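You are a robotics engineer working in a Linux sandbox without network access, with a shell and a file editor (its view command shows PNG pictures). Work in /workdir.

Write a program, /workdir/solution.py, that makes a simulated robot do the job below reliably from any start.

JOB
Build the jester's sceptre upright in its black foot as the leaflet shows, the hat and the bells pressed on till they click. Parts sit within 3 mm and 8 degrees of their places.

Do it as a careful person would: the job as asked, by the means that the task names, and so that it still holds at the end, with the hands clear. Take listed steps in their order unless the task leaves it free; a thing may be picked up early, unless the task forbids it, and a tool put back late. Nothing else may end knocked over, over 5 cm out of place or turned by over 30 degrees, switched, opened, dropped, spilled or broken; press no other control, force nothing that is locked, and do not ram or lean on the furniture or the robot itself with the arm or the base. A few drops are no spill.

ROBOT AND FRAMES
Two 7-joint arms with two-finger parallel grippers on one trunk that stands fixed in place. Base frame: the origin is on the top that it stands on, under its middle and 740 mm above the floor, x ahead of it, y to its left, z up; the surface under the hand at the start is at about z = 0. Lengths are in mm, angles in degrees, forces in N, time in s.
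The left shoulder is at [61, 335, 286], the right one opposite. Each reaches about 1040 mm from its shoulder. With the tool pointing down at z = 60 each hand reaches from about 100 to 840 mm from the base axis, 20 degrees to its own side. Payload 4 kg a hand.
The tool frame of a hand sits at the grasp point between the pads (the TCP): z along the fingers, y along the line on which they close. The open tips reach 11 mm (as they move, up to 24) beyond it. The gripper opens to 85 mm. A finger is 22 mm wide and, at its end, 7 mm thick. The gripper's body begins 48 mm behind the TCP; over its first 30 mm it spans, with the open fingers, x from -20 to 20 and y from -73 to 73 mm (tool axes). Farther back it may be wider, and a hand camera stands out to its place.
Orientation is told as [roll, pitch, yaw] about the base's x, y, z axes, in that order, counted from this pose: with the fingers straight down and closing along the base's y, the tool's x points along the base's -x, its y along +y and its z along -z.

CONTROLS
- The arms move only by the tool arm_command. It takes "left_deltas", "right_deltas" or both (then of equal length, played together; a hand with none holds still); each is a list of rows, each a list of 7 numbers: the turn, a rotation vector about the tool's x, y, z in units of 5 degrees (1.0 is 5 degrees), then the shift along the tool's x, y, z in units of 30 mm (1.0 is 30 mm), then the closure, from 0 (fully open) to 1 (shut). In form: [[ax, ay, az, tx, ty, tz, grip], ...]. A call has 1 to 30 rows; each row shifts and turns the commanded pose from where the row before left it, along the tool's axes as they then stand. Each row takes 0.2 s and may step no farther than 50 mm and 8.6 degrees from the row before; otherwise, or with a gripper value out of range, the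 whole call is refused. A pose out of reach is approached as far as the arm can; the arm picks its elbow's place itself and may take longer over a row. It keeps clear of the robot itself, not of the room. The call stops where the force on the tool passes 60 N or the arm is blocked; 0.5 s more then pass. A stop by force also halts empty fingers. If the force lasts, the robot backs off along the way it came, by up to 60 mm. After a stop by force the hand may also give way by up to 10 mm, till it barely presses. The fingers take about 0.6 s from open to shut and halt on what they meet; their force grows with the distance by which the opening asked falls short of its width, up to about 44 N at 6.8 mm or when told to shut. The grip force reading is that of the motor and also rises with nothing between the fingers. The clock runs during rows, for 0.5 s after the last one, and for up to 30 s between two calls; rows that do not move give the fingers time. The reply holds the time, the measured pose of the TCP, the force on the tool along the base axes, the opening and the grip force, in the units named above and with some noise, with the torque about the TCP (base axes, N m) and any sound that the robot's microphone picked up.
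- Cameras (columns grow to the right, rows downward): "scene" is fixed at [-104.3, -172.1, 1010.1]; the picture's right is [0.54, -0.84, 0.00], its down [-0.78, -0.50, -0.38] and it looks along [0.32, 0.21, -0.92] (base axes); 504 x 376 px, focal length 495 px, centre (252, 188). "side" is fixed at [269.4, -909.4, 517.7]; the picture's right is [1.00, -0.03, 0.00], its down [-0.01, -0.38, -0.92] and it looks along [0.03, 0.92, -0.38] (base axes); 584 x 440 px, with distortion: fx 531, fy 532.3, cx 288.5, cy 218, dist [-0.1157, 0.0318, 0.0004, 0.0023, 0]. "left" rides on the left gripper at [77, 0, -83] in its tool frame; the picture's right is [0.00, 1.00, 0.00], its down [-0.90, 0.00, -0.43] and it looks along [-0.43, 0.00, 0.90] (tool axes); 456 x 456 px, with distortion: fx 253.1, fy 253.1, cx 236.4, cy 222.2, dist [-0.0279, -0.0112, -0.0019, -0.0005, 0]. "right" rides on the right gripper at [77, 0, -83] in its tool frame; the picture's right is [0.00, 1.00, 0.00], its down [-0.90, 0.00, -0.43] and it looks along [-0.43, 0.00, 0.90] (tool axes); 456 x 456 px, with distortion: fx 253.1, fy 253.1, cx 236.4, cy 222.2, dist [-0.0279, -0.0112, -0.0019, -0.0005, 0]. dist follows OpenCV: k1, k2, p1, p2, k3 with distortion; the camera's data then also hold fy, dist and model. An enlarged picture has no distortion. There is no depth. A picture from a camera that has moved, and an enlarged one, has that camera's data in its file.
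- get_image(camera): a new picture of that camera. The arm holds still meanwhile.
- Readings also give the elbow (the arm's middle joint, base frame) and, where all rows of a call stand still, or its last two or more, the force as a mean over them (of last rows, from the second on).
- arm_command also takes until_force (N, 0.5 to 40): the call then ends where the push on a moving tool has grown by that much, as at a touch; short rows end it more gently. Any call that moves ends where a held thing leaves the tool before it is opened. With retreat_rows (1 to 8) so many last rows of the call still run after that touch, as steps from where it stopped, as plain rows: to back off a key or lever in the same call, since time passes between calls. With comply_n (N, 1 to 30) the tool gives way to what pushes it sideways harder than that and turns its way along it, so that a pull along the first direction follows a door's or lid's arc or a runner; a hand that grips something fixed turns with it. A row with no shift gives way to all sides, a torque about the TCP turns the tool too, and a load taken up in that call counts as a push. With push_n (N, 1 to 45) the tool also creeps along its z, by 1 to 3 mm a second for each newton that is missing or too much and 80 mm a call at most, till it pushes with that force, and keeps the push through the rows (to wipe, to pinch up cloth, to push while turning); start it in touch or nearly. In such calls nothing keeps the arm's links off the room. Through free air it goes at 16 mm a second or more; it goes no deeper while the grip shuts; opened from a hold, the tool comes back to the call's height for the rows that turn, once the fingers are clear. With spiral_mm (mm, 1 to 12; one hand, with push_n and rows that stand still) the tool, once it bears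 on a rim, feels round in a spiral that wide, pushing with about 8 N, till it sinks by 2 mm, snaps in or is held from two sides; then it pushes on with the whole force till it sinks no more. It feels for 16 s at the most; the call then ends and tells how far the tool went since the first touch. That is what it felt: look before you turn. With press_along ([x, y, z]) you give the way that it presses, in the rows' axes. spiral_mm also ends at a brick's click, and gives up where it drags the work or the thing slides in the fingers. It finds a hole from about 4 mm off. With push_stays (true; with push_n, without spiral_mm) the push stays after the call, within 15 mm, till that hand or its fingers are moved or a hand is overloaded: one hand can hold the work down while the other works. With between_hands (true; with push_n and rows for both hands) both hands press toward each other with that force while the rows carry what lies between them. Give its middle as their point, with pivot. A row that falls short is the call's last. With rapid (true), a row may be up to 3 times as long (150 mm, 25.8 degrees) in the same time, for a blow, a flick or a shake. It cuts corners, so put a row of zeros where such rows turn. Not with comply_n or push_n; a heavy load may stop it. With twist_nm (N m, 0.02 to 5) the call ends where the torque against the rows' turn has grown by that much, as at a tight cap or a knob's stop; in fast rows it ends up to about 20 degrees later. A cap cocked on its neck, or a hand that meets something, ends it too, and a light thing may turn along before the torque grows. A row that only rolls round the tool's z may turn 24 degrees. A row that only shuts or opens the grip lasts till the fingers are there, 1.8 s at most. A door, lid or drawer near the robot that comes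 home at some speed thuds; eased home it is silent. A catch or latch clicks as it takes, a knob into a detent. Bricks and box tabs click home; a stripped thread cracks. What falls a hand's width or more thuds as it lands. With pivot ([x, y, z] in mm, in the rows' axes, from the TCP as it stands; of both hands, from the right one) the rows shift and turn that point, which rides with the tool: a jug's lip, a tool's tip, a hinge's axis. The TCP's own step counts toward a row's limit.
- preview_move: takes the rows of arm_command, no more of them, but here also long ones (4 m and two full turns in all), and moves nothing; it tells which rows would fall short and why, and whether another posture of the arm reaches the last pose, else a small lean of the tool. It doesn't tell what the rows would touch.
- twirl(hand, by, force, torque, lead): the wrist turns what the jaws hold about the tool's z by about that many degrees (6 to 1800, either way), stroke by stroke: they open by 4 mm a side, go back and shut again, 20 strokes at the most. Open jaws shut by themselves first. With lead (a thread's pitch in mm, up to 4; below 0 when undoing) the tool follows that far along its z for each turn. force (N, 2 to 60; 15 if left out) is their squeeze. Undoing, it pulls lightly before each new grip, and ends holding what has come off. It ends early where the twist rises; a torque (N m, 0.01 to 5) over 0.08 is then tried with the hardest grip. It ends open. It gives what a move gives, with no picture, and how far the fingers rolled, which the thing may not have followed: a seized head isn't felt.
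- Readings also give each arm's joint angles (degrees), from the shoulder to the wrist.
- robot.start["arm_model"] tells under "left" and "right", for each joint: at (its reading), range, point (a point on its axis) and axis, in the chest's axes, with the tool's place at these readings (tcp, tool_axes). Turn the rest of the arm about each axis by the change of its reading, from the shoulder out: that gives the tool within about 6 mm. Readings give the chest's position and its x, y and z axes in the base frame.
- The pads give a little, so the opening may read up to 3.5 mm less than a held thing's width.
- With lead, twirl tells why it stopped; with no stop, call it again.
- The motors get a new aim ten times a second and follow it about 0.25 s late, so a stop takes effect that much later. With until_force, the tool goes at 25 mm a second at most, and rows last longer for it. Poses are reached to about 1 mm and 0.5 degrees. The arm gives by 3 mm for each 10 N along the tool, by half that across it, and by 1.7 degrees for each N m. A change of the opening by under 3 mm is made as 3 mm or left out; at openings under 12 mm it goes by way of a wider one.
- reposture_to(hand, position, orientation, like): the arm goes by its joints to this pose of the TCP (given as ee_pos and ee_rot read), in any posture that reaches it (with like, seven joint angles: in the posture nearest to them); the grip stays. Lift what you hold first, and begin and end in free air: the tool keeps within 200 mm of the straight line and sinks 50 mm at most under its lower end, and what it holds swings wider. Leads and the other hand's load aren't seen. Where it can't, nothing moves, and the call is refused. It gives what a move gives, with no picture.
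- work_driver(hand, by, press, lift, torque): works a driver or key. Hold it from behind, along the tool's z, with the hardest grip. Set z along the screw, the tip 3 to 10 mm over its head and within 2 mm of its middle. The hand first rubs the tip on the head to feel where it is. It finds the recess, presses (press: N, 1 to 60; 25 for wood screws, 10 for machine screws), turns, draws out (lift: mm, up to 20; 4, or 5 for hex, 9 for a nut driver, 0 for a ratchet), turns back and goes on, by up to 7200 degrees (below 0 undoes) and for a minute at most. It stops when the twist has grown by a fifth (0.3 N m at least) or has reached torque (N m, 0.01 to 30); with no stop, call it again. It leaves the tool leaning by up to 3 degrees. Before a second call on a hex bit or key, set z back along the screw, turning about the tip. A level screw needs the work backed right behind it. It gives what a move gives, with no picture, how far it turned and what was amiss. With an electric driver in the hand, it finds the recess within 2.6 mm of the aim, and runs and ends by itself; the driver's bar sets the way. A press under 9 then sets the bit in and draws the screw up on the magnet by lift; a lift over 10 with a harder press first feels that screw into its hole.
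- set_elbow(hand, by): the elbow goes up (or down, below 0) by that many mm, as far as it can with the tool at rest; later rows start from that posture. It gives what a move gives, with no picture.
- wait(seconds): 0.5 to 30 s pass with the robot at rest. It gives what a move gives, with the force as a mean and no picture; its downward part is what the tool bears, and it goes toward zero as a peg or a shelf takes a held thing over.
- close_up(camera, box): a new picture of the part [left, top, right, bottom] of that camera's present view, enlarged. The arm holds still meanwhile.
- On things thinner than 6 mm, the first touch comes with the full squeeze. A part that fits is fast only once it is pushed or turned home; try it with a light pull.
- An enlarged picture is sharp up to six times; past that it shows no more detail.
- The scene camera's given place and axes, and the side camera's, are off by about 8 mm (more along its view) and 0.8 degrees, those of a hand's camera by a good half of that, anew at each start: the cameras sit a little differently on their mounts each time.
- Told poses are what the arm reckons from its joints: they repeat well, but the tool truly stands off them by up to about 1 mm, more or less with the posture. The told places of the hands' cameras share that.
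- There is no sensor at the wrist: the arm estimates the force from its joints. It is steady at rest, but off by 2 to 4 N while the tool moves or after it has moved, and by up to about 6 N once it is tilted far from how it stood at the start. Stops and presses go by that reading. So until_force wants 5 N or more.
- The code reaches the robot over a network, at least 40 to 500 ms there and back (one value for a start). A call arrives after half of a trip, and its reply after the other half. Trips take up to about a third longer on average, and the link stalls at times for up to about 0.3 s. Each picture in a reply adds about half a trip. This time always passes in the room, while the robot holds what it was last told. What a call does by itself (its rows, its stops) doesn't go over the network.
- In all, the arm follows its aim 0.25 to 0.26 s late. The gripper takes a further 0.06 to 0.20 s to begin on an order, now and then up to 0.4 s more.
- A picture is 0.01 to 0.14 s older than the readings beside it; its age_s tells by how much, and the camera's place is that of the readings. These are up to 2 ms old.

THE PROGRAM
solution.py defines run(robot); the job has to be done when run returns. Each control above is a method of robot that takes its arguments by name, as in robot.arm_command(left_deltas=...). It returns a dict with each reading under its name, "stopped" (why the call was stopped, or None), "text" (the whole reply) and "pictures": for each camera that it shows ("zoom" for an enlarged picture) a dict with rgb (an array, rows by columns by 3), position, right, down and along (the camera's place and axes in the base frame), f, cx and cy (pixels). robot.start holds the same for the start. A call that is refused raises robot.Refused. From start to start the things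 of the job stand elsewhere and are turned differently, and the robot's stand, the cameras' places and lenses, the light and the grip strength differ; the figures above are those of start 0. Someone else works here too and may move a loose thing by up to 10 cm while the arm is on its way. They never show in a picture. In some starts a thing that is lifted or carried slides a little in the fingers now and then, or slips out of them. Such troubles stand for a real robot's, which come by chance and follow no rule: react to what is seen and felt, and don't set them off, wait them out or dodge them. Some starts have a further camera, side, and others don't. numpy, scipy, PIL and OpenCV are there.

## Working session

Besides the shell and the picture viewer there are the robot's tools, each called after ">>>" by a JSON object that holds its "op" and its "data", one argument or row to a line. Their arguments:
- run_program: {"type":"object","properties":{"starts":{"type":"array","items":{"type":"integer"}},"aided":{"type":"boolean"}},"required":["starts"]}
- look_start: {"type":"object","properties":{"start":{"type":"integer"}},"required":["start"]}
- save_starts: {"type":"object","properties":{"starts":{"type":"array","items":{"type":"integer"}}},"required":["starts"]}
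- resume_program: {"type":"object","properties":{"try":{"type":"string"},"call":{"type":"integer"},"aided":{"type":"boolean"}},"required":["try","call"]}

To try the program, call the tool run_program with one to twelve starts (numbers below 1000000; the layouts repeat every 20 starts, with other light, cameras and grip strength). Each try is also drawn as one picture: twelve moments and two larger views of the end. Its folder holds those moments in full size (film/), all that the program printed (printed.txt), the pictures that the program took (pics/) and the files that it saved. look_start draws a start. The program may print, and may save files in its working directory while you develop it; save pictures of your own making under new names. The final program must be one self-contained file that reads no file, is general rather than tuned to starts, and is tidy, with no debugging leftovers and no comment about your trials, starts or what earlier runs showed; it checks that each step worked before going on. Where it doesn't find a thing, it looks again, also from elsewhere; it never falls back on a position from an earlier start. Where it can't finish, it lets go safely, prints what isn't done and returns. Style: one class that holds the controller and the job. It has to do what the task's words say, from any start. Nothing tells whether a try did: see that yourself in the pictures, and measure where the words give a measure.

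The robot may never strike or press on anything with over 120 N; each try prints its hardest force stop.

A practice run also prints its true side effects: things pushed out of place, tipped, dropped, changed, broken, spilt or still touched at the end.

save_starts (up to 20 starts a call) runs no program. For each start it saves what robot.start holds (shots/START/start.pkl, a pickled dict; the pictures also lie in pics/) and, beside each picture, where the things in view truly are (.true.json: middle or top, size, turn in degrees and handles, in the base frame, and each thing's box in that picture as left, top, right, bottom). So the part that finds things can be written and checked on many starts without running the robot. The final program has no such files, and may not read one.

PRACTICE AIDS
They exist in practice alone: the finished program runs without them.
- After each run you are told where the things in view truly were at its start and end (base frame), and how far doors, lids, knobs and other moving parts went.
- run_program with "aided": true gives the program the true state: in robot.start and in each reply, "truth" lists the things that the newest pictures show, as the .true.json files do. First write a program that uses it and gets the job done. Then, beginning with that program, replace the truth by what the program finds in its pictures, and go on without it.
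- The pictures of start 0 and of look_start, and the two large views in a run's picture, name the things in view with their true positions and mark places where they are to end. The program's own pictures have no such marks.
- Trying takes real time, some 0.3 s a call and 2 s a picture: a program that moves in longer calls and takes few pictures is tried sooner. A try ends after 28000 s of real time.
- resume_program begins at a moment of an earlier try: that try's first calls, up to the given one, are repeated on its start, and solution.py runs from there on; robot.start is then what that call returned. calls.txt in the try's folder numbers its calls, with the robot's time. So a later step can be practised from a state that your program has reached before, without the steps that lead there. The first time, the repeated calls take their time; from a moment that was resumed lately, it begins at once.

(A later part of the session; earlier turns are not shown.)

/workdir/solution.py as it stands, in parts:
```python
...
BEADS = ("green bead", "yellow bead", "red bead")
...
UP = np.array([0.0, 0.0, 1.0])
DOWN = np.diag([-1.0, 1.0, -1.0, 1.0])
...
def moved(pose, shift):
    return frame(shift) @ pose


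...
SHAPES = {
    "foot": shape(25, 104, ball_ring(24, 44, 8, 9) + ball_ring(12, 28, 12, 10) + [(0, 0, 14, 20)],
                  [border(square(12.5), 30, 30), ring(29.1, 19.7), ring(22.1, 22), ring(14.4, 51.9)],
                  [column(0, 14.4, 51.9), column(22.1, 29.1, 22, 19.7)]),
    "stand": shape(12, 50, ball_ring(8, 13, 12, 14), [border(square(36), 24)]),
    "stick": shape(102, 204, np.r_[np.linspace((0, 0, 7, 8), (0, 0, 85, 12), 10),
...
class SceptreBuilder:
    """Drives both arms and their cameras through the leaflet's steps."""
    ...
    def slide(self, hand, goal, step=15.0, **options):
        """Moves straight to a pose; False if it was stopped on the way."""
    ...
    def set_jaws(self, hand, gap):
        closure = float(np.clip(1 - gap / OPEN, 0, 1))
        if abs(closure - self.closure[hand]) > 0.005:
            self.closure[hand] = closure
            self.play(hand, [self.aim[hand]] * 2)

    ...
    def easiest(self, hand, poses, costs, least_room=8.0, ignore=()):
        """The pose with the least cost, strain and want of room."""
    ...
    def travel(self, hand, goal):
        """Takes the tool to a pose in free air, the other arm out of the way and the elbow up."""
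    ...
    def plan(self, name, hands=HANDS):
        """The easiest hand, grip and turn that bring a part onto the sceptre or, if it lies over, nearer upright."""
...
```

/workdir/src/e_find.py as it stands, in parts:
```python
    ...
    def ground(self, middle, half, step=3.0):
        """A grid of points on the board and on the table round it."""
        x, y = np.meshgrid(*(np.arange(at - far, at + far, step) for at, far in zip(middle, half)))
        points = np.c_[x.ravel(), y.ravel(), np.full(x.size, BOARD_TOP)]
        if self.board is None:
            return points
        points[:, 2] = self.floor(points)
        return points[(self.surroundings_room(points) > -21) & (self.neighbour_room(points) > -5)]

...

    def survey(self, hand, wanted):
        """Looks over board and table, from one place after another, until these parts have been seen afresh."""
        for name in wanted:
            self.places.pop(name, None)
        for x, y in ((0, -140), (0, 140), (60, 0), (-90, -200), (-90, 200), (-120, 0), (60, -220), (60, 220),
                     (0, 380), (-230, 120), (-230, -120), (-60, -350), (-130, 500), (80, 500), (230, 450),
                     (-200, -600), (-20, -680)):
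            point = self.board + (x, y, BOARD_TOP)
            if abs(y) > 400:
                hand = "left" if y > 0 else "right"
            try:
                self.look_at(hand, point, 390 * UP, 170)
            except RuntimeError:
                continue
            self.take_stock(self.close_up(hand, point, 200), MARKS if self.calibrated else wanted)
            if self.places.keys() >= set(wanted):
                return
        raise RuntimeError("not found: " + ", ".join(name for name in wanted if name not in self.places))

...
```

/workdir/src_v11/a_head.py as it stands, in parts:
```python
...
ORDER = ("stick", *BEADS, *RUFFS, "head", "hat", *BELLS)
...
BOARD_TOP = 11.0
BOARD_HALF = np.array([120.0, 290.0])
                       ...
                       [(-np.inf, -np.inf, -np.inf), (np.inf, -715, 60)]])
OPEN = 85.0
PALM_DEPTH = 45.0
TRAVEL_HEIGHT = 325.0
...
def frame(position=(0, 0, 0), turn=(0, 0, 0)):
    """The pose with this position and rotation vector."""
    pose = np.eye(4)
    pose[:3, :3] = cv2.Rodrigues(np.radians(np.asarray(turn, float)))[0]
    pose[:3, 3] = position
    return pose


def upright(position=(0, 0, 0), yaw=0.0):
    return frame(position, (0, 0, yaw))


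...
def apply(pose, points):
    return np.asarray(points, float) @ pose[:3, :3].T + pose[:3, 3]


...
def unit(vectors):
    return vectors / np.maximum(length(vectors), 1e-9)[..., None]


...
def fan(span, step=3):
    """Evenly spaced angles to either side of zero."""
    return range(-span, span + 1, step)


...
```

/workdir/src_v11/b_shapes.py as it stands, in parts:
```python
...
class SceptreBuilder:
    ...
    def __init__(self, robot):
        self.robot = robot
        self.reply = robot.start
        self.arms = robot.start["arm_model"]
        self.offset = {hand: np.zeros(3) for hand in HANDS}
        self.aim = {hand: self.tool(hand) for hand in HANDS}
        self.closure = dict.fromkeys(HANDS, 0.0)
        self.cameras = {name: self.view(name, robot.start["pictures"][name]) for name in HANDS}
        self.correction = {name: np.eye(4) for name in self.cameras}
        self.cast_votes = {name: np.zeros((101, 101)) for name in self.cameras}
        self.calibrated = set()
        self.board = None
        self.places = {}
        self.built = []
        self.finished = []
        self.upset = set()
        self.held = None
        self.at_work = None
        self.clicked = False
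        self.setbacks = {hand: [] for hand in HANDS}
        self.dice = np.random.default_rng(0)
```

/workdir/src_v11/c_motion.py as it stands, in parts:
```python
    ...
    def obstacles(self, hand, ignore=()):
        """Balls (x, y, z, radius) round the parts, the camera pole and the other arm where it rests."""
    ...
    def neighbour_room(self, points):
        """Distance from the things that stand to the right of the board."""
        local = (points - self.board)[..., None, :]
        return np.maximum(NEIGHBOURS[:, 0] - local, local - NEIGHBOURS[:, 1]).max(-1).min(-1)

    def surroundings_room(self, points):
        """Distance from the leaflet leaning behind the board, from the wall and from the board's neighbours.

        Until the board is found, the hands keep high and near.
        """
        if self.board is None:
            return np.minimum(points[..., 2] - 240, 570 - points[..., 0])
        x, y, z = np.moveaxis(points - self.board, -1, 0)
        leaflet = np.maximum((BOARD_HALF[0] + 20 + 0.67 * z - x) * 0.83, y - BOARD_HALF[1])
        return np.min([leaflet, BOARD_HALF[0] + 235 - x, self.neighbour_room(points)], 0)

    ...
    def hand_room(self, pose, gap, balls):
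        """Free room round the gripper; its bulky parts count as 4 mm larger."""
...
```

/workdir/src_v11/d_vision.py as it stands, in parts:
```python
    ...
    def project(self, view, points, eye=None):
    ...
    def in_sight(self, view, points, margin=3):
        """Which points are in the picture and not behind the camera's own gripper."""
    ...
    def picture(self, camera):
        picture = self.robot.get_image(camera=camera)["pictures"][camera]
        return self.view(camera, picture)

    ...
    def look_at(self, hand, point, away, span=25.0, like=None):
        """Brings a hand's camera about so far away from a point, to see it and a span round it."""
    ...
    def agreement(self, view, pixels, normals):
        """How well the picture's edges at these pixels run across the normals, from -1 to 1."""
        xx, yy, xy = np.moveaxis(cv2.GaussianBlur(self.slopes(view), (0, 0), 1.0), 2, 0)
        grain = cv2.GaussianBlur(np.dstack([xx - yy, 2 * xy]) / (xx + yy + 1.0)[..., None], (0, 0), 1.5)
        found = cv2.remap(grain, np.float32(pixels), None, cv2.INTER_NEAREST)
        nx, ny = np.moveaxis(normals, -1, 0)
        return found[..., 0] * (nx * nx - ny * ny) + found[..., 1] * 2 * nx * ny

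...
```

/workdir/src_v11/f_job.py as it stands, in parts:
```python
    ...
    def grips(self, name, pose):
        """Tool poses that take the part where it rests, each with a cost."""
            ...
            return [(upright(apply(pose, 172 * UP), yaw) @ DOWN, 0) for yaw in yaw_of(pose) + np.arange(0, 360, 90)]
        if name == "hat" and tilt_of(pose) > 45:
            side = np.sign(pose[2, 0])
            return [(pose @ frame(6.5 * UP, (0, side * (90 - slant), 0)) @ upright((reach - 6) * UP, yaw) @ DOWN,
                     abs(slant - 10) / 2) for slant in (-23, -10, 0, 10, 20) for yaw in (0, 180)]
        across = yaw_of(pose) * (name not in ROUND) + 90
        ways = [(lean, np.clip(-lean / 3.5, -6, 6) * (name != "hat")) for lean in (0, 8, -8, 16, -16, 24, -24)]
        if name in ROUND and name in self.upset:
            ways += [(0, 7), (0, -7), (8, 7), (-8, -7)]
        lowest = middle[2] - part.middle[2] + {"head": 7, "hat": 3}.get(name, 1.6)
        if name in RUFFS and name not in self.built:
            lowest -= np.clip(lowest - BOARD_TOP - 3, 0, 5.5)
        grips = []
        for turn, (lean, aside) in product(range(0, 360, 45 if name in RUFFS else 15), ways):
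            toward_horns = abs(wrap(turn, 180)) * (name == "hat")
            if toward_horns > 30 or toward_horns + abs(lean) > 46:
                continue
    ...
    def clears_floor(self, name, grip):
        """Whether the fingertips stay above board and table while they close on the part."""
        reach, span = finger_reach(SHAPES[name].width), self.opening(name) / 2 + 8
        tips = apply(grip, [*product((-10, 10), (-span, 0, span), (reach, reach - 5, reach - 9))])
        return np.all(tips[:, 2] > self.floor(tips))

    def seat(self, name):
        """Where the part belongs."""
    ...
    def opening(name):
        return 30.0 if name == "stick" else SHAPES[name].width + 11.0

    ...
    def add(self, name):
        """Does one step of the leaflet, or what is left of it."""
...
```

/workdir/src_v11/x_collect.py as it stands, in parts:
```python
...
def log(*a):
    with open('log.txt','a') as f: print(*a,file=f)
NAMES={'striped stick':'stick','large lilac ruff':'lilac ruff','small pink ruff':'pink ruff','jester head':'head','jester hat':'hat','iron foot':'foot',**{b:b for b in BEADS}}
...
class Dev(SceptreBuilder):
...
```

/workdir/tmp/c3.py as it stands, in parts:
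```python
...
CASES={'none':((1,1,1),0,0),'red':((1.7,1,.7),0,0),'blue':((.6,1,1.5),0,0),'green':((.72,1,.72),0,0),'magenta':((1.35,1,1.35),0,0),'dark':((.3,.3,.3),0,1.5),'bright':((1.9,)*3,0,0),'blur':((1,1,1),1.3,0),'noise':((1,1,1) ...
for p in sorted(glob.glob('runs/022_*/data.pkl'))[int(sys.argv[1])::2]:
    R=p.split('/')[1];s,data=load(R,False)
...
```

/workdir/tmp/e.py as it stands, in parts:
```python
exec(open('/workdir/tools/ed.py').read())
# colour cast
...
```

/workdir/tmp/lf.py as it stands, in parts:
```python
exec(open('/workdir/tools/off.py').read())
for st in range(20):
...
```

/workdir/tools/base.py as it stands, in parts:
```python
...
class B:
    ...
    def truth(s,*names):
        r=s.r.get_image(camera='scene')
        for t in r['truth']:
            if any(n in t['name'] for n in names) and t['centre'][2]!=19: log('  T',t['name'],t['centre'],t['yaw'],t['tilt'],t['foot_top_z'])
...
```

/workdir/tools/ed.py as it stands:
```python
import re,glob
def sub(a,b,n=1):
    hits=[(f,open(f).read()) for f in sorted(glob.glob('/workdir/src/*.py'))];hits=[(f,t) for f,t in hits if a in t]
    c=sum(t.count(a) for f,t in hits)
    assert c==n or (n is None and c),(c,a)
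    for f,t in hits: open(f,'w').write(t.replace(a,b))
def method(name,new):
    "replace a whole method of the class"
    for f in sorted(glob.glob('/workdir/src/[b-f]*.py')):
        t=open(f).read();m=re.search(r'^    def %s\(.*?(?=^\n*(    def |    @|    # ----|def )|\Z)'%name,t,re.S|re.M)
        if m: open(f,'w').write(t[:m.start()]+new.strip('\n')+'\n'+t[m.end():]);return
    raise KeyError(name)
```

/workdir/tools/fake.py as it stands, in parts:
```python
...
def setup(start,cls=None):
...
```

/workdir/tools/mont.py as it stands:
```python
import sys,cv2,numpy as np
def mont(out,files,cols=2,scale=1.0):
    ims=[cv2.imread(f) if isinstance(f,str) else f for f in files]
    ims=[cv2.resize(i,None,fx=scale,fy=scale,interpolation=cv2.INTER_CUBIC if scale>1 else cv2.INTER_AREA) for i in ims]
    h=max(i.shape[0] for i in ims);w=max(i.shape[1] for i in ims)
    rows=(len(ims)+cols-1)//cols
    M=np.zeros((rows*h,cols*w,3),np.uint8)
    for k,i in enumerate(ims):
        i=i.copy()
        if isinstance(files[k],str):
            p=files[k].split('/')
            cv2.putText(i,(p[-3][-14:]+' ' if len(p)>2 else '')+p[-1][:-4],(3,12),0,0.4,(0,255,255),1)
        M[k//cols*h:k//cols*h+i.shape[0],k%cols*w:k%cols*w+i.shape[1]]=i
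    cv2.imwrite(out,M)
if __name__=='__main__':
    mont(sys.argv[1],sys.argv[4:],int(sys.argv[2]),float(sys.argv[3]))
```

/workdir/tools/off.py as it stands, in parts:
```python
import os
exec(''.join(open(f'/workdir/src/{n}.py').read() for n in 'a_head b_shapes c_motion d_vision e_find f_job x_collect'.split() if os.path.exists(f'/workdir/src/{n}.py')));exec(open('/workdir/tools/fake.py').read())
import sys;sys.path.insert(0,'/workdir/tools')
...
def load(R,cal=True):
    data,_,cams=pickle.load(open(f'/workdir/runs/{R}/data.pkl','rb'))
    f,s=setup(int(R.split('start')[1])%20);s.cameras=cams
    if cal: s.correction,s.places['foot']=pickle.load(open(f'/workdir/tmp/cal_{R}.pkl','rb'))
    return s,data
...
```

View /workdir/tmp/a.png

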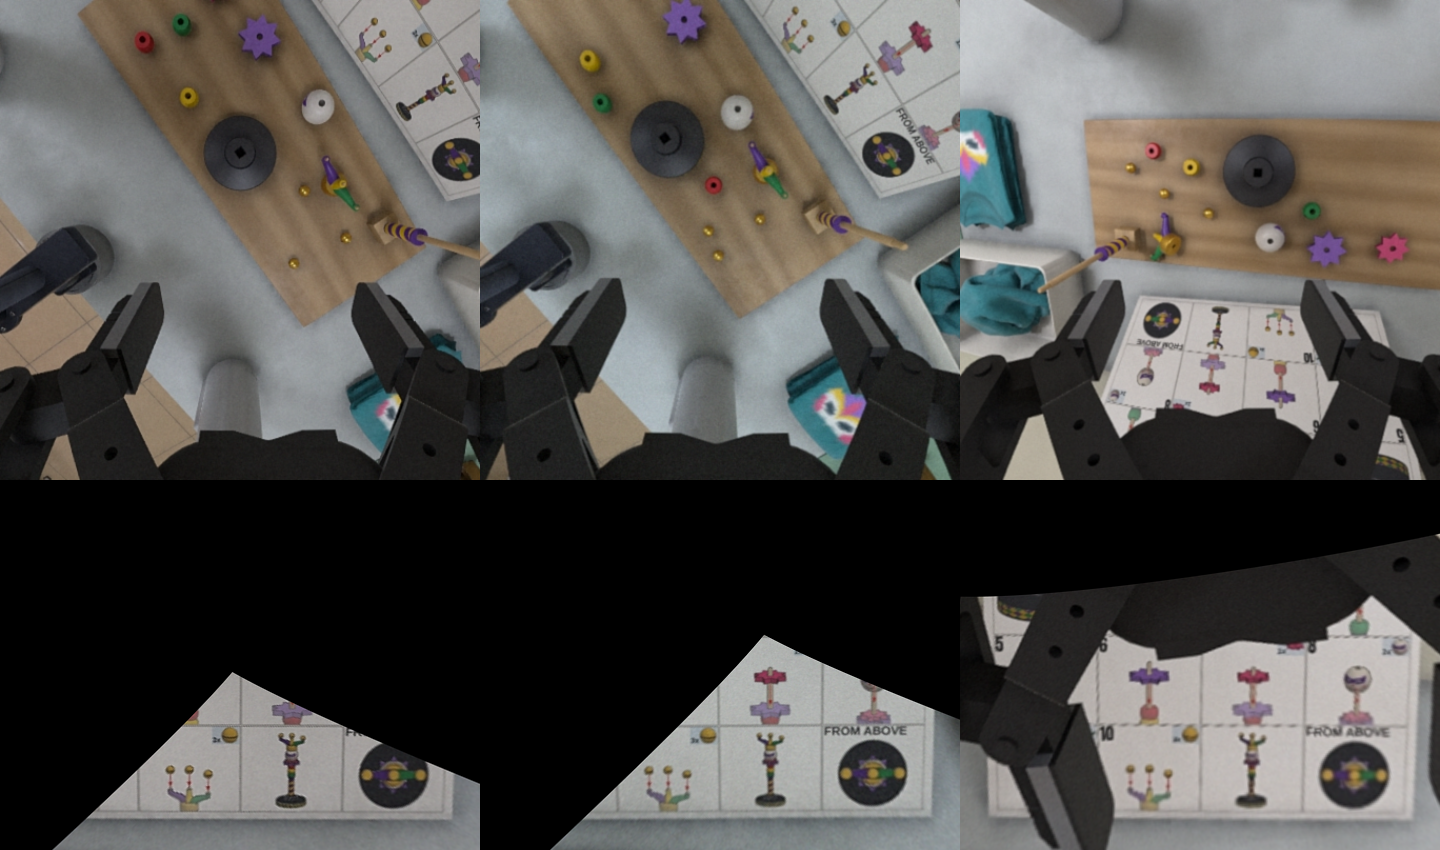

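```bash
cd /workdir; export OMP_NUM_THREADS=1 OPENBLAS_NUM_THREADS=1; python3 - <<'E'
exec(open('tools/ed.py').read())
sub('''OPEN = 85.0
''','''LEAFLET_LEAN = 0.67
LEAFLET_LINE_HEIGHTS = (1.7, 8.3, 79.0, 152.5)
OPEN = 85.0
''')
sub('''        self.board = None
''','''        self.board = None
        self.leaflet_edge = BOARD_HALF[0] + 20
        self.leaflet_skew = 0.0
''')
sub('''        Until the board is found, the hands keep high and near.
''','''        Until the board is found, the hands keep high and near; until the leaflet is measured, it counts as close.
''')
sub('''        leaflet = np.maximum((BOARD_HALF[0] + 20 + 0.67 * z - x) * 0.83, y - BOARD_HALF[1])
''','''        ahead = self.leaflet_edge + self.leaflet_skew * y + LEAFLET_LEAN * z - x
        leaflet = np.maximum(0.83 * ahead, y - BOARD_HALF[1])
''')
sub('(self.surroundings_room(points) > -21)','(self.surroundings_room(points) > -5)')
sub('points[(self.surroundings_room(points) > -5) & (self.neighbour_room(points) > -5)]','points[self.surroundings_room(points) > -5]')
sub('''    def survey(self, hand, wanted):
''','''    def find_leaflet(self, hand):
        """Measures by its level lines how far behind the board the leaflet stands, and how askew."""
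        self.look_at(hand, self.board + (190, 0, 0), np.array([-110, 0, 400]), 150)
        view = self.picture(hand)
        stances = np.array([*product(range(135, 225), np.arange(-0.12, 0.12, 0.005))])
        y, z = np.transpose([*product(fan(120, 15), LEAFLET_LINE_HEIGHTS)])
        x = stances[:, :1] + stances[:, 1:] * y + LEAFLET_LEAN * z
        points = self.board + np.stack(np.broadcast_arrays(x, y, z), -1)
        pixels = self.project(view, points)
        normals = unit(self.project(view, points + (0, 1, 0)) - pixels)[..., ::-1] * (1, -1)
        scores = (self.agreement(view, pixels, normals) * self.in_sight(view, points)).mean(1)
        if scores.max() > 0.45:
            self.leaflet_edge, self.leaflet_skew = stances[scores.argmax()] - (3, 0)

    def survey(self, hand, wanted):
''')
sub('''        for name in wanted:
            self.places.pop(name, None)
''','''        for name in wanted:
            self.places.pop(name, None)
        if self.upset.intersection(wanted):
            with suppress(RuntimeError):
                self.find_leaflet(hand)
''')
E
grep -n neighbour_room src/*.py
cat > tmp/lf3.py <<'E'
src=open('/workdir/tools/off.py').read()
src=src.replace("exec(''.join(","exec((lambda t:t.replace('if scores.max() > 0.45:','self.sc=scores.max();self.vis=self.in_sight(view,points[scores.argmax()]).mean()\\n        if True:'))(''.join(",1).replace(".py')));exec(open('/workdir/tools/fake.py')",".py'))));exec(open('/workdir/tools/fake.py')",1)
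exec(src)
import glob
for p in sorted(glob.glob('runs/022_*/data.pkl')+glob.glob('runs/014_*/data.pkl')+glob.glob('runs/032_*/data.pkl')):
    R=p.split('/')[1]
    s,data=load(R,False);t=[t for t in s.robot.truth if 'leaflet' in t['name']][0]
    L=upright((*t['centre'][:2],0),t['yaw']+90)@frame((-96.5,0,0))
    s.correction=data[-1][5];s.board=apply(data[-1][4]['foot'],(45,0,-BOARD_TOP))
    sk=L[0,1]/L[1,1];e=L[0,3]-s.board[0]+sk*(s.board[1]-L[1,3])
    P=np.array([s.board+(e+sk*y+.67*z,y,z) for y in fan(120,15) for z in LEAFLET_LINE_HEIGHTS])
    vs=sorted((d[2] for d in data if d[2].camera=='right'),key=lambda v:-s.in_sight(v,P).mean())[:2]
    for v in vs:
        s.look_at=lambda *a:None;s.picture=lambda h:v;t0=time.time();s.find_leaflet('right')
        print(R,v.id,f'vis {s.in_sight(v,P).mean():.2f} score {s.sc:.2f} edge err {s.leaflet_edge+3-e:.1f} skew err@200 {(s.leaflet_skew-sk)*200:.1f}  {time.time()-t0:.1f}s')
E
timeout 550 python3 tmp/lf3.py
```

```text
src/c_motion.py:171:    def neighbour_room(self, points):
src/c_motion.py:186:        return np.min([leaflet, BOARD_HALF[0] + 235 - x, self.neighbour_room(points)], 0)
014_start26 0 vis 0.59 score 0.46 edge err -3.0 skew err@200 -3.5  0.5s
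014_start26 13 vis 0.47 score 0.35 edge err -2.0 skew err@200 1.5  0.4s
014_start28 0 vis 0.50 score 0.40 edge err -1.8 skew err@200 -10.0  0.4s
014_start28 13 vis 0.40 score 0.32 edge err 1.2 skew err@200 -8.0  0.4s
014_start29 0 vis 0.68 score 0.44 edge err -1.7 skew err@200 4.0  0.4s
014_start29 13 vis 0.41 score 0.30 edge err -0.7 skew err@200 -4.0  0.4s
014_start31 0 vis 0.87 score 0.56 edge err -1.4 skew err@200 -6.5  0.3s
014_start31 50 vis 0.60 score 0.38 edge err 0.6 skew err@200 0.5  0.3s
014_start32 0 vis 0.79 score 0.62 edge err -0.1 skew err@200 -4.0  0.3s
014_start32 13 vis 0.38 score 0.31 edge err 0.9 skew err@200 1.0  0.3s
014_start33 0 vis 0.88 score 0.56 edge err -0.6 skew err@200 -0.5  0.3s
014_start33 14 vis 0.65 score 0.45 edge err -1.6 skew err@200 1.5  0.3s
014_start35 0 vis 0.78 score 0.49 edge err -0.2 skew err@200 -2.0  0.3s
014_start35 14 vis 0.54 score 0.37 edge err -0.2 skew err@200 4.0  0.3s
014_start36 14 vis 0.68 score 0.47 edge err -4.4 skew err@200 1.0  0.3s
014_start36 0 vis 0.62 score 0.44 edge err -0.4 skew err@200 5.0  0.3s
014_start37 0 vis 0.54 score 0.40 edge err -0.8 skew err@200 -3.5  0.3s
014_start37 13 vis 0.41 score 0.32 edge err -3.8 skew err@200 -3.5  0.3s
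014_start38 0 vis 0.75 score 0.50 edge err -1.9 skew err@200 -0.5  0.3s
014_start38 14 vis 0.57 score 0.40 edge err 0.1 skew err@200 6.5  0.3s
014_start39 0 vis 0.75 score 0.49 edge err -1.9 skew err@200 0.0  0.3s
014_start39 14 vis 0.59 score 0.43 edge err -0.9 skew err@200 -5.0  0.3s
014_start45 0 vis 0.74 score 0.48 edge err -0.3 skew err@200 1.5  0.3s
014_start45 14 vis 0.44 score 0.32 edge err 0.7 skew err@200 2.5  0.3s
022_start100 0 vis 0.82 score 0.56 edge err -3.4 skew err@200 1.0  0.3s
022_start100 73 vis 0.47 score 0.36 edge err 1.6 skew err@200 2.0  0.3s
022_start101 0 vis 0.72 score 0.45 edge err -0.9 skew err@200 0.0  0.3s
022_start101 77 vis 0.40 score 0.29 edge err 0.1 skew err@200 0.0  0.3s
022_start102 0 vis 0.60 score 0.45 edge err -2.4 skew err@200 -0.0  0.3s
022_start102 77 vis 0.44 score 0.32 edge err 0.6 skew err@200 -4.0  0.3s
022_start103 13 vis 0.46 score 0.35 edge err -3.3 skew err@200 -2.0  0.3s
022_start103 0 vis 0.44 score 0.33 edge err -5.3 skew err@200 -8.0  0.3s
022_start104 0 vis 0.85 score 0.53 edge err -2.3 skew err@200 -0.5  0.4s
022_start104 13 vis 0.37 score 0.29 edge err -4.3 skew err@200 2.5  0.4s
022_start105 0 vis 0.79 score 0.49 edge err -1.2 skew err@200 -0.5  0.3s
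022_start105 77 vis 0.50 score 0.36 edge err 0.8 skew err@200 -3.5  0.3s
022_start106 0 vis 0.53 score 0.41 edge err -4.1 skew err@200 -7.5  0.3s
022_start106 13 vis 0.46 score 0.32 edge err -4.1 skew err@200 1.5  0.3s
022_start107 0 vis 0.81 score 0.60 edge err -2.7 skew err@200 1.5  0.4s
022_start107 12 vis 0.38 score 0.31 edge err -1.7 skew err@200 6.5  0.3s
022_start108 0 vis 0.51 score 0.39 edge err -2.9 skew err@200 -8.0  0.3s
022_start108 68 vis 0.41 score 0.29 edge err 1.1 skew err@200 -3.0  0.3s
022_start109 0 vis 0.65 score 0.41 edge err -2.0 skew err@200 8.0  0.3s
022_start109 13 vis 0.41 score 0.32 edge err -1.0 skew err@200 -7.0  0.3s
022_start110 0 vis 1.00 score 0.57 edge err -1.2 skew err@200 1.5  0.4s
022_start110 59 vis 0.57 score 0.18 edge err 2.8 skew err@200 2.5  0.4s
022_start111 0 vis 0.79 score 0.49 edge err -2.7 skew err@200 -4.5  0.3s
022_start111 13 vis 0.41 score 0.28 edge err 0.3 skew err@200 -3.5  0.3s
032_start101 0 vis 0.71 score 0.45 edge err -0.9 skew err@200 0.0  0.4s
032_start101 50 vis 0.57 score 0.43 edge err 0.1 skew err@200 -1.0  0.4s
032_start102 0 vis 0.62 score 0.45 edge err -0.7 skew err@200 1.0  0.4s
032_start102 82 vis 0.43 score 0.31 edge err 1.3 skew err@200 1.0  0.4s
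032_start103 0 vis 0.44 score 0.33 edge err -2.0 skew err@200 -2.0  0.4s
032_start103 13 vis 0.44 score 0.34 edge err -3.0 skew err@200 -5.0  0.3s
032_start104 0 vis 0.84 score 0.54 edge err -3.3 skew err@200 -2.5  0.3s
032_start104 54 vis 0.57 score 0.41 edge err -0.3 skew err@200 0.5  0.4s
032_start139 0 vis 0.75 score 0.48 edge err -0.4 skew err@200 1.0  0.4s
032_start139 50 vis 0.44 score 0.34 edge err -5.4 skew err@200 1.0  0.3s
032_start146 0 vis 0.59 score 0.47 edge err -2.1 skew err@200 -3.5  0.4s
032_start146 13 vis 0.49 score 0.37 edge err -3.1 skew err@200 1.5  0.3s
```

```bash
cd /workdir; python3 - <<'E'
exec(open('tools/ed.py').read())
sub('fan(120, 15)','fan(150, 15)');sub('scores.max() > 0.45','scores.max() > 0.33')
E
cat tools/mk.sh; cat tmp/turns.py; cat tools/resume.py
```

```text
cd /workdir; cat src/{a_head,b_shapes,c_motion,d_vision,e_find,f_job}.py > solution.py; [ "$1" = final ] || cat src/x_collect.py >> solution.py; python3 -c "exec(open('solution.py').read())"

_grip=Dev.grip
def grip(s,name,plan):
    _grip(s,name,plan)
    if not hasattr(s,'rr'):
        s.rr=np.random.default_rng(int(abs(s.correction['left'].sum())*1e6));s.drops={str(s.rr.choice(BELLS))}
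    s.extra=0
    if name in (*RUFFS,'head'):
        s.extra=s.rr.choice([-1,1])*s.rr.uniform(9,20);s.held.turn+=s.extra;log('FAIL (practice turn)',name,round(s.extra))
    if name in s.drops:
        s.drops.remove(name);h=plan.hand
        spots=[(-20,335),(40,380),(-170,150),(-90,420)] if h=='left' else [(-170,-100),(-190,40),(-20,335),(-60,-325)]
        p=s.board+(*spots[s.rr.integers(4)],75)
        poses=[upright(p,y)@DOWN for y in range(0,360,30)]
        s.travel(h,s.easiest(h,poses,np.zeros(12)))
        log('FAIL (practice drop)',name,p.round());s.set_jaws(h,SHAPES[name].width+5);s.set_jaws(h,0)
Dev.grip=grip
_mount=Dev.mount
def mount(s,name):
    _mount(s,name);s.places[name]=s.places[name]@upright(yaw=-s.extra)
Dev.mount=mount
"python3 tools/resume.py 014_35 PICTURE_INDEX < code : dev solution.py that restores the state kept with that picture and runs the code (s = builder)"
import sys,pickle,base64,os,textwrap
os.system('bash /workdir/tools/mk.sh')
n,st=sys.argv[1].split('_');data,_,cams=pickle.load(open(f'/workdir/runs/{n}_start{st}/data.pkl','rb'));d=data[int(sys.argv[2])]
start=pickle.load(open(f'/workdir/shots/{int(st)%20}/start.pkl','rb'))
blob=base64.b64encode(pickle.dumps((start['arm_model'],d[4],d[5],d[2].camera,d[1],d[6])))
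open('/workdir/solution.py','a').write(f'''
def run(robot):
    import base64
    arms,places,corr,hand,held,grasp=pickle.loads(base64.b64decode({blob!r}))
    r=Spy(robot);r.start=dict(r.wait(seconds=.5));r.start['arm_model']=arms;r.start['pictures']={{h:r.get_image(camera=h)['pictures'][h] for h in HANDS}}
    s=Dev(r);s.data=[];s.places=places;s.correction=corr;s.calibrated=set(HANDS);s.at_work=hand;s.board=apply(places['foot'],(45,0,-11));t=time.time()
    s.built=[n for n in ORDER if n in places and n!=held and length((places[n]-places['foot'])[:2,3])<48];s.finished=list(s.built)
    for h in HANDS: s.closure[h]=float(np.clip(1-s.gap(h)/OPEN,0,1))
    if held: s.held=SimpleNamespace(name=held,hand=hand,turn=0,rest=places[held],grasp=grasp);s.closure[hand]=1.
    try:
{textwrap.indent(sys.stdin.read()," "*8)}
    finally:
        pickle.dump((s.data,None,s.cameras),open('data.pkl','wb'));log('real',round(time.time()-t))
''')
```

```bash
cd /workdir; cat > tmp/strip.py <<'E'

_grip=Dev.grip
NAMES['sceptre leaflet']='leaflet'
def grip(s,name,plan):
    _grip(s,name,plan)
    if not hasattr(s,'rr'):
        s.rr=np.random.default_rng(int(abs(s.correction['left'].sum())*1e6));s.drops={str(s.rr.choice(BEADS)),'bell 1','bell 2'}
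    if name in s.drops:
        s.drops.remove(name);h=plan.hand;t=s.robot.truth['leaflet']
        L=upright((*t['centre'][:2],0),t['yaw']+90)@frame((-96.5,0,0))
        sk=L[0,1]/L[1,1];e=L[0,3]-s.board[0]+sk*(s.board[1]-L[1,3])
        y=s.rr.uniform(-150,60);r=SHAPES[name].size/2
        x={'bell 1':121+r,'bell 2':e+sk*y-r}.get(name,s.rr.uniform(121+r,e+sk*y-r))
        s.leaflet_edge,s.leaflet_skew=e+5,sk
        p=s.board+(x,y,90)
        s.travel(h,s.easiest(h,[upright(p,a)@DOWN for a in (0,15,-15)],[0,20,20],2))
        s.slide(h,moved(s.aim[h],-49*UP),4,until_force=6)
        log('FAIL (practice drop)',name,round(x),round(y),'edge',round(e+sk*y));s.set_jaws(h,SHAPES[name].width+5)
        s.slide(h,moved(s.aim[h],70*UP));s.set_jaws(h,0)
        s.leaflet_edge,s.leaflet_skew=140,0
Dev.grip=grip
def find_leaflet(s,h):
    SceptreBuilder.find_leaflet(s,h);log('  leaflet',s.leaflet_edge,s.leaflet_skew)
Dev.find_leaflet=find_leaflet
E
bash tools/mk.sh; cat tmp/strip.py >> solution.py; python3 -c "exec(open('solution.py').read())"
```

```text
(no output)
```

>>> {"op": "run_program", "data": {
  "starts": [182,106,116,108],
  "aided": true
}}

```text
start 182: the program ran to its end; ended at 1209 s after 740 calls; force stops 0; side effects: none; picture: runs/056_start182/film.png
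truly, at the start (base frame, mm): striped stick middle [418.0, -235.0, 117.0], turned -90.0 degrees; green bead middle [332.0, 165.0, 19.0], turned 49.0 degrees; yellow bead middle [284.0, 84.0, 19.0], turned -127.0 degrees; red bead middle [277.0, 177.0, 19.0], turned -67.0 degrees; large lilac ruff middle [408.0, 90.0, 23.0], turned -90.0 degrees; small pink ruff middle [398.0, 180.0, 23.0], turned -90.0 degrees; jester head middle [422.0, -31.0, 30.0], turned 175.0 degrees; jester hat middle [388.0, -135.0, 36.0], turned -90.0 degrees; gold bell middle [346.0, -118.0, 19.0], turned -133.0 degrees; gold bell middle [271.0, -203.0, 19.0], turned 160.0 degrees; gold bell middle [360.0, -216.0, 19.0], turned 24.0 degrees; sceptre leaflet middle [610.0, -49.0, 133.0], turned -86.0 degrees; sceptre work board middle [343.0, -20.0, 18.0], turned -90.0 degrees; iron foot middle [298.0, -20.0, 26.0], turned -90.0 degrees; teal painting t-shirt middle [570.0, -514.0, 36.0], its own corners (two of the hem, then the upper outer ends) [[649.0, -509.0, 5.0], [577.0, -518.0, 5.0], [521.0, -416.0, 5.0], [625.0, -591.0, 5.0]], the middle of its top edge [486.0, -491.0, 9.0], 20% lying open; shirt basket middle [573.0, -505.0, 45.0], turned 90.0 degrees
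truly, at the end (base frame, mm): striped stick middle [298.0, -20.0, 123.0], turned -91.0 degrees; green bead middle [298.0, -19.0, 119.0], turned 64.0 degrees; yellow bead middle [298.0, -20.0, 134.0], turned -136.0 degrees; red bead middle [298.0, -19.0, 150.0], turned -26.0 degrees; large lilac ruff middle [298.0, -19.0, 162.0], turned -92.0 degrees; small pink ruff middle [298.0, -19.0, 169.0], turned -92.0 degrees; jester head middle [298.0, -20.0, 191.0], turned -87.0 degrees; jester hat middle [298.0, -20.0, 236.0], turned -91.0 degrees; gold bell middle [346.0, -118.0, 19.0], turned -133.0 degrees; gold bell middle [481.0, -26.0, 8.0], turned 113.0 degrees; gold bell middle [298.0, -20.0, 263.0], turned -125.0 degrees; folded teal t-shirt middle [313.0, -555.0, 31.0], turned -89.0 degrees; folded teal t-shirt middle [323.0, -551.0, 10.0], turned -91.0 degrees; red tape gun middle [187.0, -786.0, 29.0], turned 10.0 degrees
Trouble: the red bead slipped out of the fingers
Trouble: the bell 1 slipped out of the fingers
Trouble: the bell 2 slipped out of the fingers
Trouble: no hand can take the bell 2 where it is
Trouble: no hand can take the bell 2 where it is
Trouble: no hand can take the bell 2 where it is
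Trouble: no hand can take the bell 2 where it is
Trouble: no hand can take the bell 2 where it is
Not done: bell 2, bell 3

start 106: the program ran to its end; ended at 881 s after 652 calls; force stops 0; side effects: none; picture: runs/056_start106/film.png
truly, at the start (base frame, mm): striped stick middle [368.0, -185.0, 117.0], turned -90.0 degrees; green bead middle [203.0, 123.0, 19.0], turned 22.0 degrees; yellow bead middle [224.0, 176.0, 19.0], turned -176.0 degrees; red bead middle [265.0, -58.0, 19.0], turned 166.0 degrees; large lilac ruff middle [358.0, 140.0, 23.0], turned -90.0 degrees; small pink ruff middle [348.0, 230.0, 23.0], turned -90.0 degrees; jester head middle [348.0, 3.0, 30.0], turned 88.0 degrees; jester hat middle [338.0, -85.0, 36.0], turned -90.0 degrees; gold bell middle [219.0, -109.0, 19.0], turned 38.0 degrees; gold bell middle [293.0, -139.0, 19.0], turned 178.0 degrees; gold bell middle [209.0, -149.0, 19.0], turned 95.0 degrees; sceptre leaflet middle [549.0, -6.0, 133.0], turned -87.0 degrees; sceptre work board middle [293.0, 30.0, 18.0], turned -90.0 degrees; iron foot middle [248.0, 30.0, 26.0], turned -90.0 degrees
truly, at the end (base frame, mm): striped stick middle [248.0, 30.0, 123.0], turned -90.0 degrees; green bead middle [248.0, 30.0, 119.0], turned 22.0 degrees; yellow bead middle [248.0, 30.0, 134.0], turned -176.0 degrees; red bead middle [248.0, 30.0, 150.0], turned 89.0 degrees; large lilac ruff middle [248.0, 30.0, 162.0], turned -92.0 degrees; small pink ruff middle [248.0, 31.0, 169.0], turned -90.0 degrees; jester head middle [248.0, 30.0, 191.0], turned -90.0 degrees; jester hat middle [248.0, 30.0, 236.0], turned -90.0 degrees; gold bell middle [248.0, 30.0, 263.0], turned 11.0 degrees; gold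 bell middle [248.0, -10.0, 258.0], turned -137.0 degrees; gold bell middle [248.0, 70.0, 258.0], turned 143.0 degrees; folded teal t-shirt middle [263.0, -505.0, 31.0], turned -89.0 degrees; red tape gun middle [137.0, -736.0, 29.0], turned 10.0 degrees; folded teal t-shirt middle [273.0, -501.0, 10.0], turned -91.0 degrees; teal painting t-shirt middle [520.0, -464.0, 36.0], its own corners (two of the hem, then the upper outer ends) [[599.0, -460.0, 5.0], [527.0, -468.0, 5.0], [471.0, -366.0, 5.0], [575.0, -541.0, 5.0]], the middle of its top edge [436.0, -441.0, 9.0], 20% lying open; brown carton left top flap middle [228.0, -910.0, 8.0], turned to 0.0 degrees (shut 90.0, open 0.0)
truly, parts that move: brown carton left top flap turns from 90 (shut) to 0 (open) degrees: 0 at the start, 0 to 0 on the way, 0 at the end
Trouble: the fingers missed the red bead
Trouble: the red bead slipped out of the fingers
Trouble: the bell 1 slipped out of the fingers
Trouble: the left hand was stopped (stopped in row 8 (left hand): the held thing left the tool; the commanded pose is now the measured one)
The sceptre is built.

start 116: the program ran to its end; ended at 1065 s after 720 calls; force stops 0; side effects: none; picture: runs/056_start116/film.png
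truly, at the start (base frame, mm): striped stick middle [418.0, -285.0, 117.0], turned -90.0 degrees; green bead middle [263.0, 37.0, 19.0], turned -55.0 degrees; yellow bead middle [275.0, 127.0, 19.0], turned 14.0 degrees; red bead middle [344.0, 39.0, 19.0], turned -55.0 degrees; large lilac ruff middle [408.0, 40.0, 23.0], turned -90.0 degrees; small pink ruff middle [398.0, 130.0, 23.0], turned -90.0 degrees; jester head middle [408.0, -70.0, 30.0], turned -90.0 degrees; jester hat middle [381.0, -157.0, 23.0], turned -86.0 degrees; gold bell middle [286.0, -218.0, 19.0], turned 25.0 degrees; gold bell middle [344.0, -205.0, 19.0], turned -115.0 degrees; gold bell middle [253.0, -277.0, 19.0], turned 17.0 degrees; sceptre leaflet middle [632.0, -109.0, 133.0], turned -90.0 degrees; teal painting t-shirt middle [570.0, -564.0, 36.0], its own corners (two of the hem, then the upper outer ends) [[649.0, -559.0, 5.0], [577.0, -568.0, 5.0], [521.0, -466.0, 5.0], [625.0, -641.0, 5.0]], the middle of its top edge [486.0, -541.0, 9.0], 20% lying open; shirt basket middle [573.0, -555.0, 45.0], turned 90.0 degrees; folded teal t-shirt middle [313.0, -605.0, 31.0], turned -89.0 degrees; sceptre work board middle [343.0, -70.0, 18.0], turned -90.0 degrees
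truly, at the end (base frame, mm): striped stick middle [298.0, -70.0, 123.0], turned -90.0 degrees; green bead middle [298.0, -70.0, 119.0], turned 139.0 degrees; yellow bead middle [299.0, -70.0, 134.0], turned 23.0 degrees; red bead middle [298.0, -70.0, 150.0], turned -56.0 degrees; large lilac ruff middle [298.0, -69.0, 162.0], turned -89.0 degrees; small pink ruff middle [298.0, -70.0, 169.0], turned -90.0 degrees; jester head middle [298.0, -70.0, 191.0], turned -89.0 degrees; jester hat middle [298.0, -70.0, 236.0], turned -89.0 degrees; gold bell middle [299.0, -110.0, 258.0], turned 84.0 degrees; gold bell middle [298.0, -30.0, 258.0], turned -3.0 degrees; gold bell middle [298.0, -70.0, 263.0], turned -176.0 degrees; folded teal t-shirt middle [313.0, -605.0, 31.0], turned -89.0 degrees; folded teal t-shirt middle [323.0, -601.0, 10.0], turned -91.0 degrees; red tape gun middle [187.0, -836.0, 29.0], turned 10.0 degrees; teal painting t-shirt middle [570.0, -564.0, 36.0], its own corners (two of the hem, then the upper outer ends) [[649.0, -559.0, 5.0], [577.0, -568.0, 5.0], [521.0, -466.0, 5.0], [625.0, -641.0, 5.0]], the middle of its top edge [486.0, -541.0, 9.0], 20% lying open
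Trouble: the green bead slipped out of the fingers
Trouble: the bell 1 slipped out of the fingers
Trouble: the bell 2 slipped out of the fingers
Trouble: no hand can take the bell 2 where it is
The sceptre is built.

start 108: the program ran to its end; ended at 953 s after 699 calls; force stops 0; side effects: none; picture: runs/056_start108/film.png
truly, at the start (base frame, mm): striped stick middle [368.0, -185.0, 117.0], turned -90.0 degrees; green bead middle [223.0, 156.0, 19.0], turned 31.0 degrees; yellow bead middle [302.0, 109.0, 19.0], turned 80.0 degrees; red bead middle [291.0, 167.0, 19.0], turned -90.0 degrees; large lilac ruff middle [358.0, 140.0, 23.0], turned -90.0 degrees; small pink ruff middle [348.0, 230.0, 23.0], turned -90.0 degrees; jester head middle [358.0, 30.0, 30.0], turned -90.0 degrees; jester hat middle [338.0, -85.0, 36.0], turned -90.0 degrees; gold bell middle [296.0, -138.0, 19.0], turned -21.0 degrees; gold bell middle [280.0, -177.0, 19.0], turned -9.0 degrees; gold bell middle [208.0, -126.0, 19.0], turned -178.0 degrees; sceptre leaflet middle [559.0, 61.0, 133.0], turned -94.0 degrees; teal painting t-shirt middle [520.0, -464.0, 36.0], its own corners (two of the hem, then the upper outer ends) [[599.0, -460.0, 5.0], [527.0, -468.0, 5.0], [471.0, -366.0, 5.0], [575.0, -541.0, 5.0]], the middle of its top edge [436.0, -441.0, 9.0], 20% lying open; shirt basket middle [523.0, -455.0, 45.0], turned 90.0 degrees; sceptre work board middle [293.0, 30.0, 18.0], turned -90.0 degrees; iron foot middle [248.0, 30.0, 26.0], turned -90.0 degrees
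truly, at the end (base frame, mm): striped stick middle [248.0, 30.0, 123.0], turned -90.0 degrees; green bead middle [247.0, 30.0, 119.0], turned 37.0 degrees; yellow bead middle [248.0, 30.0, 134.0], turned -168.0 degrees; red bead middle [248.0, 30.0, 150.0], turned -96.0 degrees; large lilac ruff middle [248.0, 30.0, 162.0], turned -89.0 degrees; small pink ruff middle [248.0, 30.0, 169.0], turned -90.0 degrees; jester head middle [248.0, 30.0, 191.0], turned -91.0 degrees; jester hat middle [248.0, 30.0, 236.0], turned -90.0 degrees; gold bell middle [248.0, -10.0, 258.0], turned -22.0 degrees; gold bell middle [248.0, 70.0, 258.0], turned 166.0 degrees; gold bell middle [248.0, 30.0, 263.0], turned -9.0 degrees; folded teal t-shirt middle [263.0, -505.0, 31.0], turned -89.0 degrees; red tape gun middle [137.0, -736.0, 29.0], turned 10.0 degrees; folded teal t-shirt middle [273.0, -501.0, 10.0], turned -91.0 degrees; teal painting t-shirt middle [520.0, -464.0, 36.0], its own corners (two of the hem, then the upper outer ends) [[599.0, -460.0, 5.0], [527.0, -468.0, 5.0], [471.0, -366.0, 5.0], [575.0, -541.0, 5.0]], the middle of its top edge [436.0, -441.0, 9.0], 20% lying open; brown carton left top flap middle [228.0, -910.0, 8.0], turned to 0.0 degrees (shut 90.0, open 0.0)
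truly, parts that move: brown carton left top flap turns from 90 (shut) to 0 (open) degrees: 0 at the start, 0 to 0 on the way, 0 at the end
Trouble: the yellow bead slipped out of the fingers
Trouble: the bell 1 slipped out of the fingers
Trouble: the bell 2 slipped out of the fingers
Trouble: no hand can take the bell 2 where it is
Trouble: no hand can take the bell 2 where it is
Trouble: no hand can take the bell 2 where it is
The sceptre is built.
```

```bash
cd /workdir; for s in 182 106 116 108; do echo == $s; grep -E "practice|leaflet" runs/056_start$s/log.txt; done; echo; awk '/practice drop\) bell 2/{f=1} f' runs/056_start182/log.txt | head -45 | cut -c1-150; echo;  awk '/practice drop\) bell 2/{f=1} f' runs/056_start108/log.txt | grep -E -B1 "FAIL|grip" | cut -c1-150
```

```text
== 182
FAIL (practice drop) red bead 139 -19 edge 155
  leaflet 150.0 -0.06999999999999995
FAIL (practice drop) bell 1 130 -131 edge 163
  leaflet 150.0 -0.06999999999999995
FAIL (practice drop) bell 2 144 15 edge 152
  leaflet 150.0 -0.06499999999999995
  leaflet 150.0 -0.07499999999999996
  leaflet 150.0 -0.06999999999999995
  leaflet 150.0 -0.06999999999999995
  leaflet 150.0 -0.06999999999999995
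== 106
FAIL (practice drop) red bead 141 31 edge 156
  leaflet 152.0 -0.05499999999999994
FAIL (practice drop) bell 1 130 12 edge 157
  leaflet 152.0 -0.05499999999999994
  leaflet 153.0 -0.05999999999999994
== 116
FAIL (practice drop) green bead 167 -121 edge 188
  leaflet 184.0 1.1102230246251565e-16
FAIL (practice drop) bell 1 130 -129 edge 188
  leaflet 181.0 -0.004999999999999893
FAIL (practice drop) bell 2 180 -131 edge 188
  leaflet 180.0 -0.004999999999999893
  leaflet 185.0 -0.014999999999999902
== 108
FAIL (practice drop) yellow bead 141 -33 edge 169
  leaflet 166.0 0.06500000000000017
FAIL (practice drop) bell 1 130 -141 edge 162
  leaflet 166.0 0.07000000000000017
FAIL (practice drop) bell 2 167 52 edge 175
  leaflet 166.0 0.07500000000000018
  leaflet 167.0 0.07000000000000017
  leaflet 167.0 0.07000000000000017
  leaflet 166.0 0.06500000000000017

FAIL (practice drop) bell 2 144 15 edge 152
FAIL add #607 the bell 2 slipped out of the fingers
  put_back #607
 add #609 bell 2
  survey #609 left ['bell 2']
  leaflet 150.0 -0.06499999999999995
    locate bell 2 137 (483.4,-26.7,3.7 y0.0 t0.0) err [ 2.8 -0.5  2.4] y0 T120
  examine #615 left bell 2 (486.3,-26.7,31.8 y-0.0 t156.0)
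    fit bell 2 139 (483.0,-26.1,3.2 y0.0 t0.0) 0.78 err [2.4 0.1 1.9] y0 T120
    fit ball of bell 2 143 (483.1,-26.0,1.0 y0.0 t0.0) 0.74 
    fit ball of bell 2 143 (483.1,-26.0,1.0 y0.0 t0.0) 0.75 
    fit bell 2 143 (486.0,-31.1,11.9 y-1.4 t122.6) 0.52 err [ 2.5  0.3 -0.1] y0 T120
    fit bell 2 139 (485.8,-31.2,11.9 y-1.4 t122.6) 0.61 err [ 2.3  0.2 -0.1] y0 T120
FAIL add #635 no hand can take the bell 2 where it is
  put_back #635
 add #635 bell 2
  survey #635 left ['bell 2']
  leaflet 150.0 -0.07499999999999996
    locate bell 2 145 (483.2,-27.1,4.4 y0.0 t0.0) err [ 2.6 -0.9  3.2] y0 T120
  examine #641 left bell 2 (484.5,-27.1,32.4 y-0.0 t164.0)
    fit bell 2 147 (482.9,-25.9,4.2 y0.0 t0.0) 0.56 err [2.3 0.3 3. ] y0 T120
    fit ball of bell 2 151 (482.9,-26.0,1.2 y0.0 t0.0) 0.66 
    fit ball of bell 2 151 (482.9,-26.0,1.2 y0.0 t0.0) 0.66 
    fit bell 2 151 (485.7,-31.2,12.0 y0.3 t121.3) 0.54 err [2.2 0.2 0.1] y0 T120
    fit bell 2 147 (485.5,-31.1,12.0 y0.3 t121.3) 0.50 err [2.1 0.4 0.1] y0 T120
FAIL add #660 no hand can take the bell 2 where it is
  put_back #660
 add #660 bell 2
  survey #660 left ['bell 2']
  leaflet 150.0 -0.06999999999999995
    locate bell 2 153 (482.7,-27.7,5.5 y0.0 t0.0) err [ 2.1 -1.5  4.3] y0 T120
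  examine #666 left bell 2 (484.0,-27.7,33.5 y-0.0 t164.0)
    fit bell 2 155 (483.0,-25.9,5.4 y0.0 t0.0) 0.56 err [2.4 0.3 4.1] y0 T120
    fit ball of bell 2 159 (483.0,-25.8,1.1 y0.0 t0.0) 0.71 
    fit ball of bell 2 159 (483.0,-25.8,1.1 y0.0 t0.0) 0.71 
    fit bell 2 159 (485.7,-31.0,11.8 y0.1 t121.7) 0.54 err [ 2.3  0.4 -0.1] y0 T120
    fit bell 2 155 (485.5,-31.1,11.8 y0.1 t121.7) 0.60 err [ 2.1  0.3 -0.1] y0 T120
FAIL add #685 no hand can take the bell 2 where it is
  put_back #685
 add #685 bell 2
  survey #685 left ['bell 2']
  leaflet 150.0 -0.06999999999999995
    locate bell 2 161 (482.7,-27.6,5.5 y0.0 t0.0) err [ 2.1 -1.5  4.3] y0 T120
  examine #691 left bell 2 (483.9,-27.6,33.5 y-0.0 t164.0)
    fit bell 2 163 (483.1,-25.8,5.4 y0.0 t0.0) 0.50 err [2.5 0.4 4.2] y0 T120

FAIL (practice drop) bell 2 167 52 edge 175
FAIL add #552 the bell 2 slipped out of the fingers
--
    locate bell 2 120 (457.9,91.8,0.0 y0.0 t0.0) err [ 1.9  0.8 -0.5] y0 T0
FAIL add #560 no hand can take the bell 2 where it is
--
    locate bell 2 122 (457.9,91.5,0.0 y0.0 t0.0) err [ 1.9  0.5 -0.5] y0 T0
FAIL add #566 no hand can take the bell 2 where it is
--
    locate bell 2 124 (458.0,91.7,0.0 y0.0 t0.0) err [ 2.   0.7 -0.5] y0 T0
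FAIL add #572 no hand can take the bell 2 where it is
--
    fit bell 2 134 (455.8,90.2,-0.3 y0.0 t2.3) 0.90 err [-0.2 -1.1 -0.8] y0 T0
  grip #601 bell 2  left 86 -90 [454. -32.  27.  -0.  -8.  -0.]
--
    fit bell 3 144 (295.5,-138.4,10.8 y0.0 t0.0) 0.80 err [-0.5 -0.4 -0.7] y0 T0
  grip #655 bell 3  left 1 0 [ 525.  -63.   37.    0.    0. -105.]
```

```bash
cd /workdir; export OMP_NUM_THREADS=1 OPENBLAS_NUM_THREADS=1; cat > tmp/cov.py <<'E'
exec(open('/workdir/tools/off.py').read())
f,s=setup(2,SceptreBuilder)
for n in ORDER[:-3]:
    s.places[n]=s.seat(n);s.built.append(n)
for n,r in(('bell 1',8.4),('green bead',13)):
  s.upset.add(n)
  for e,sk in((147,0),(150,-.07),(166,.07)):
    s.leaflet_edge,s.leaflet_skew=e,sk;out=''
    for x in range(int(120+r),e+1):
        P=upright(s.board+(x,0,1.4*(n=='bell 1')));b=s.obstacles('right',[n]);gp=s.opening(n)
        out+=str(min(9,sum(s.clears_floor(n,g) and s.hand_room(g,gp,b)>.5 and s.hand_room(g@frame(-50*UP),gp,b)>3 for g,c in s.grips(n,P))))
    print(n,e,'from',int(120+r),out)
E
python3 tmp/cov.py
python3 - <<'E'
exec(open('tools/ed.py').read())
sub("ways += [(0, 7), (0, -7), (8, 7), (-8, -7)]","ways += product((0, 8, -8, 16, -16), (4, -4, 7, -7))")
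E
echo; python3 tmp/cov.py
```

```text
bell 1 147 from 128 34433344431122332110
bell 1 150 from 128 34446367554223333221000
bell 1 166 from 128 567799999999999999999999999999654321000
green bead 147 from 133 344321122322100
green bead 150 from 133 344452123333210000
green bead 166 from 133 6999999999999999999999996543210000

bell 1 147 from 128 67999986532677986521
bell 1 150 from 128 67999999966778999665110
bell 1 166 from 128 999999999999999999999999999999999996220
green bead 147 from 133 965422577866311
green bead 150 from 133 997563578997641110
green bead 166 from 133 9999999999999999999999999999982220
```

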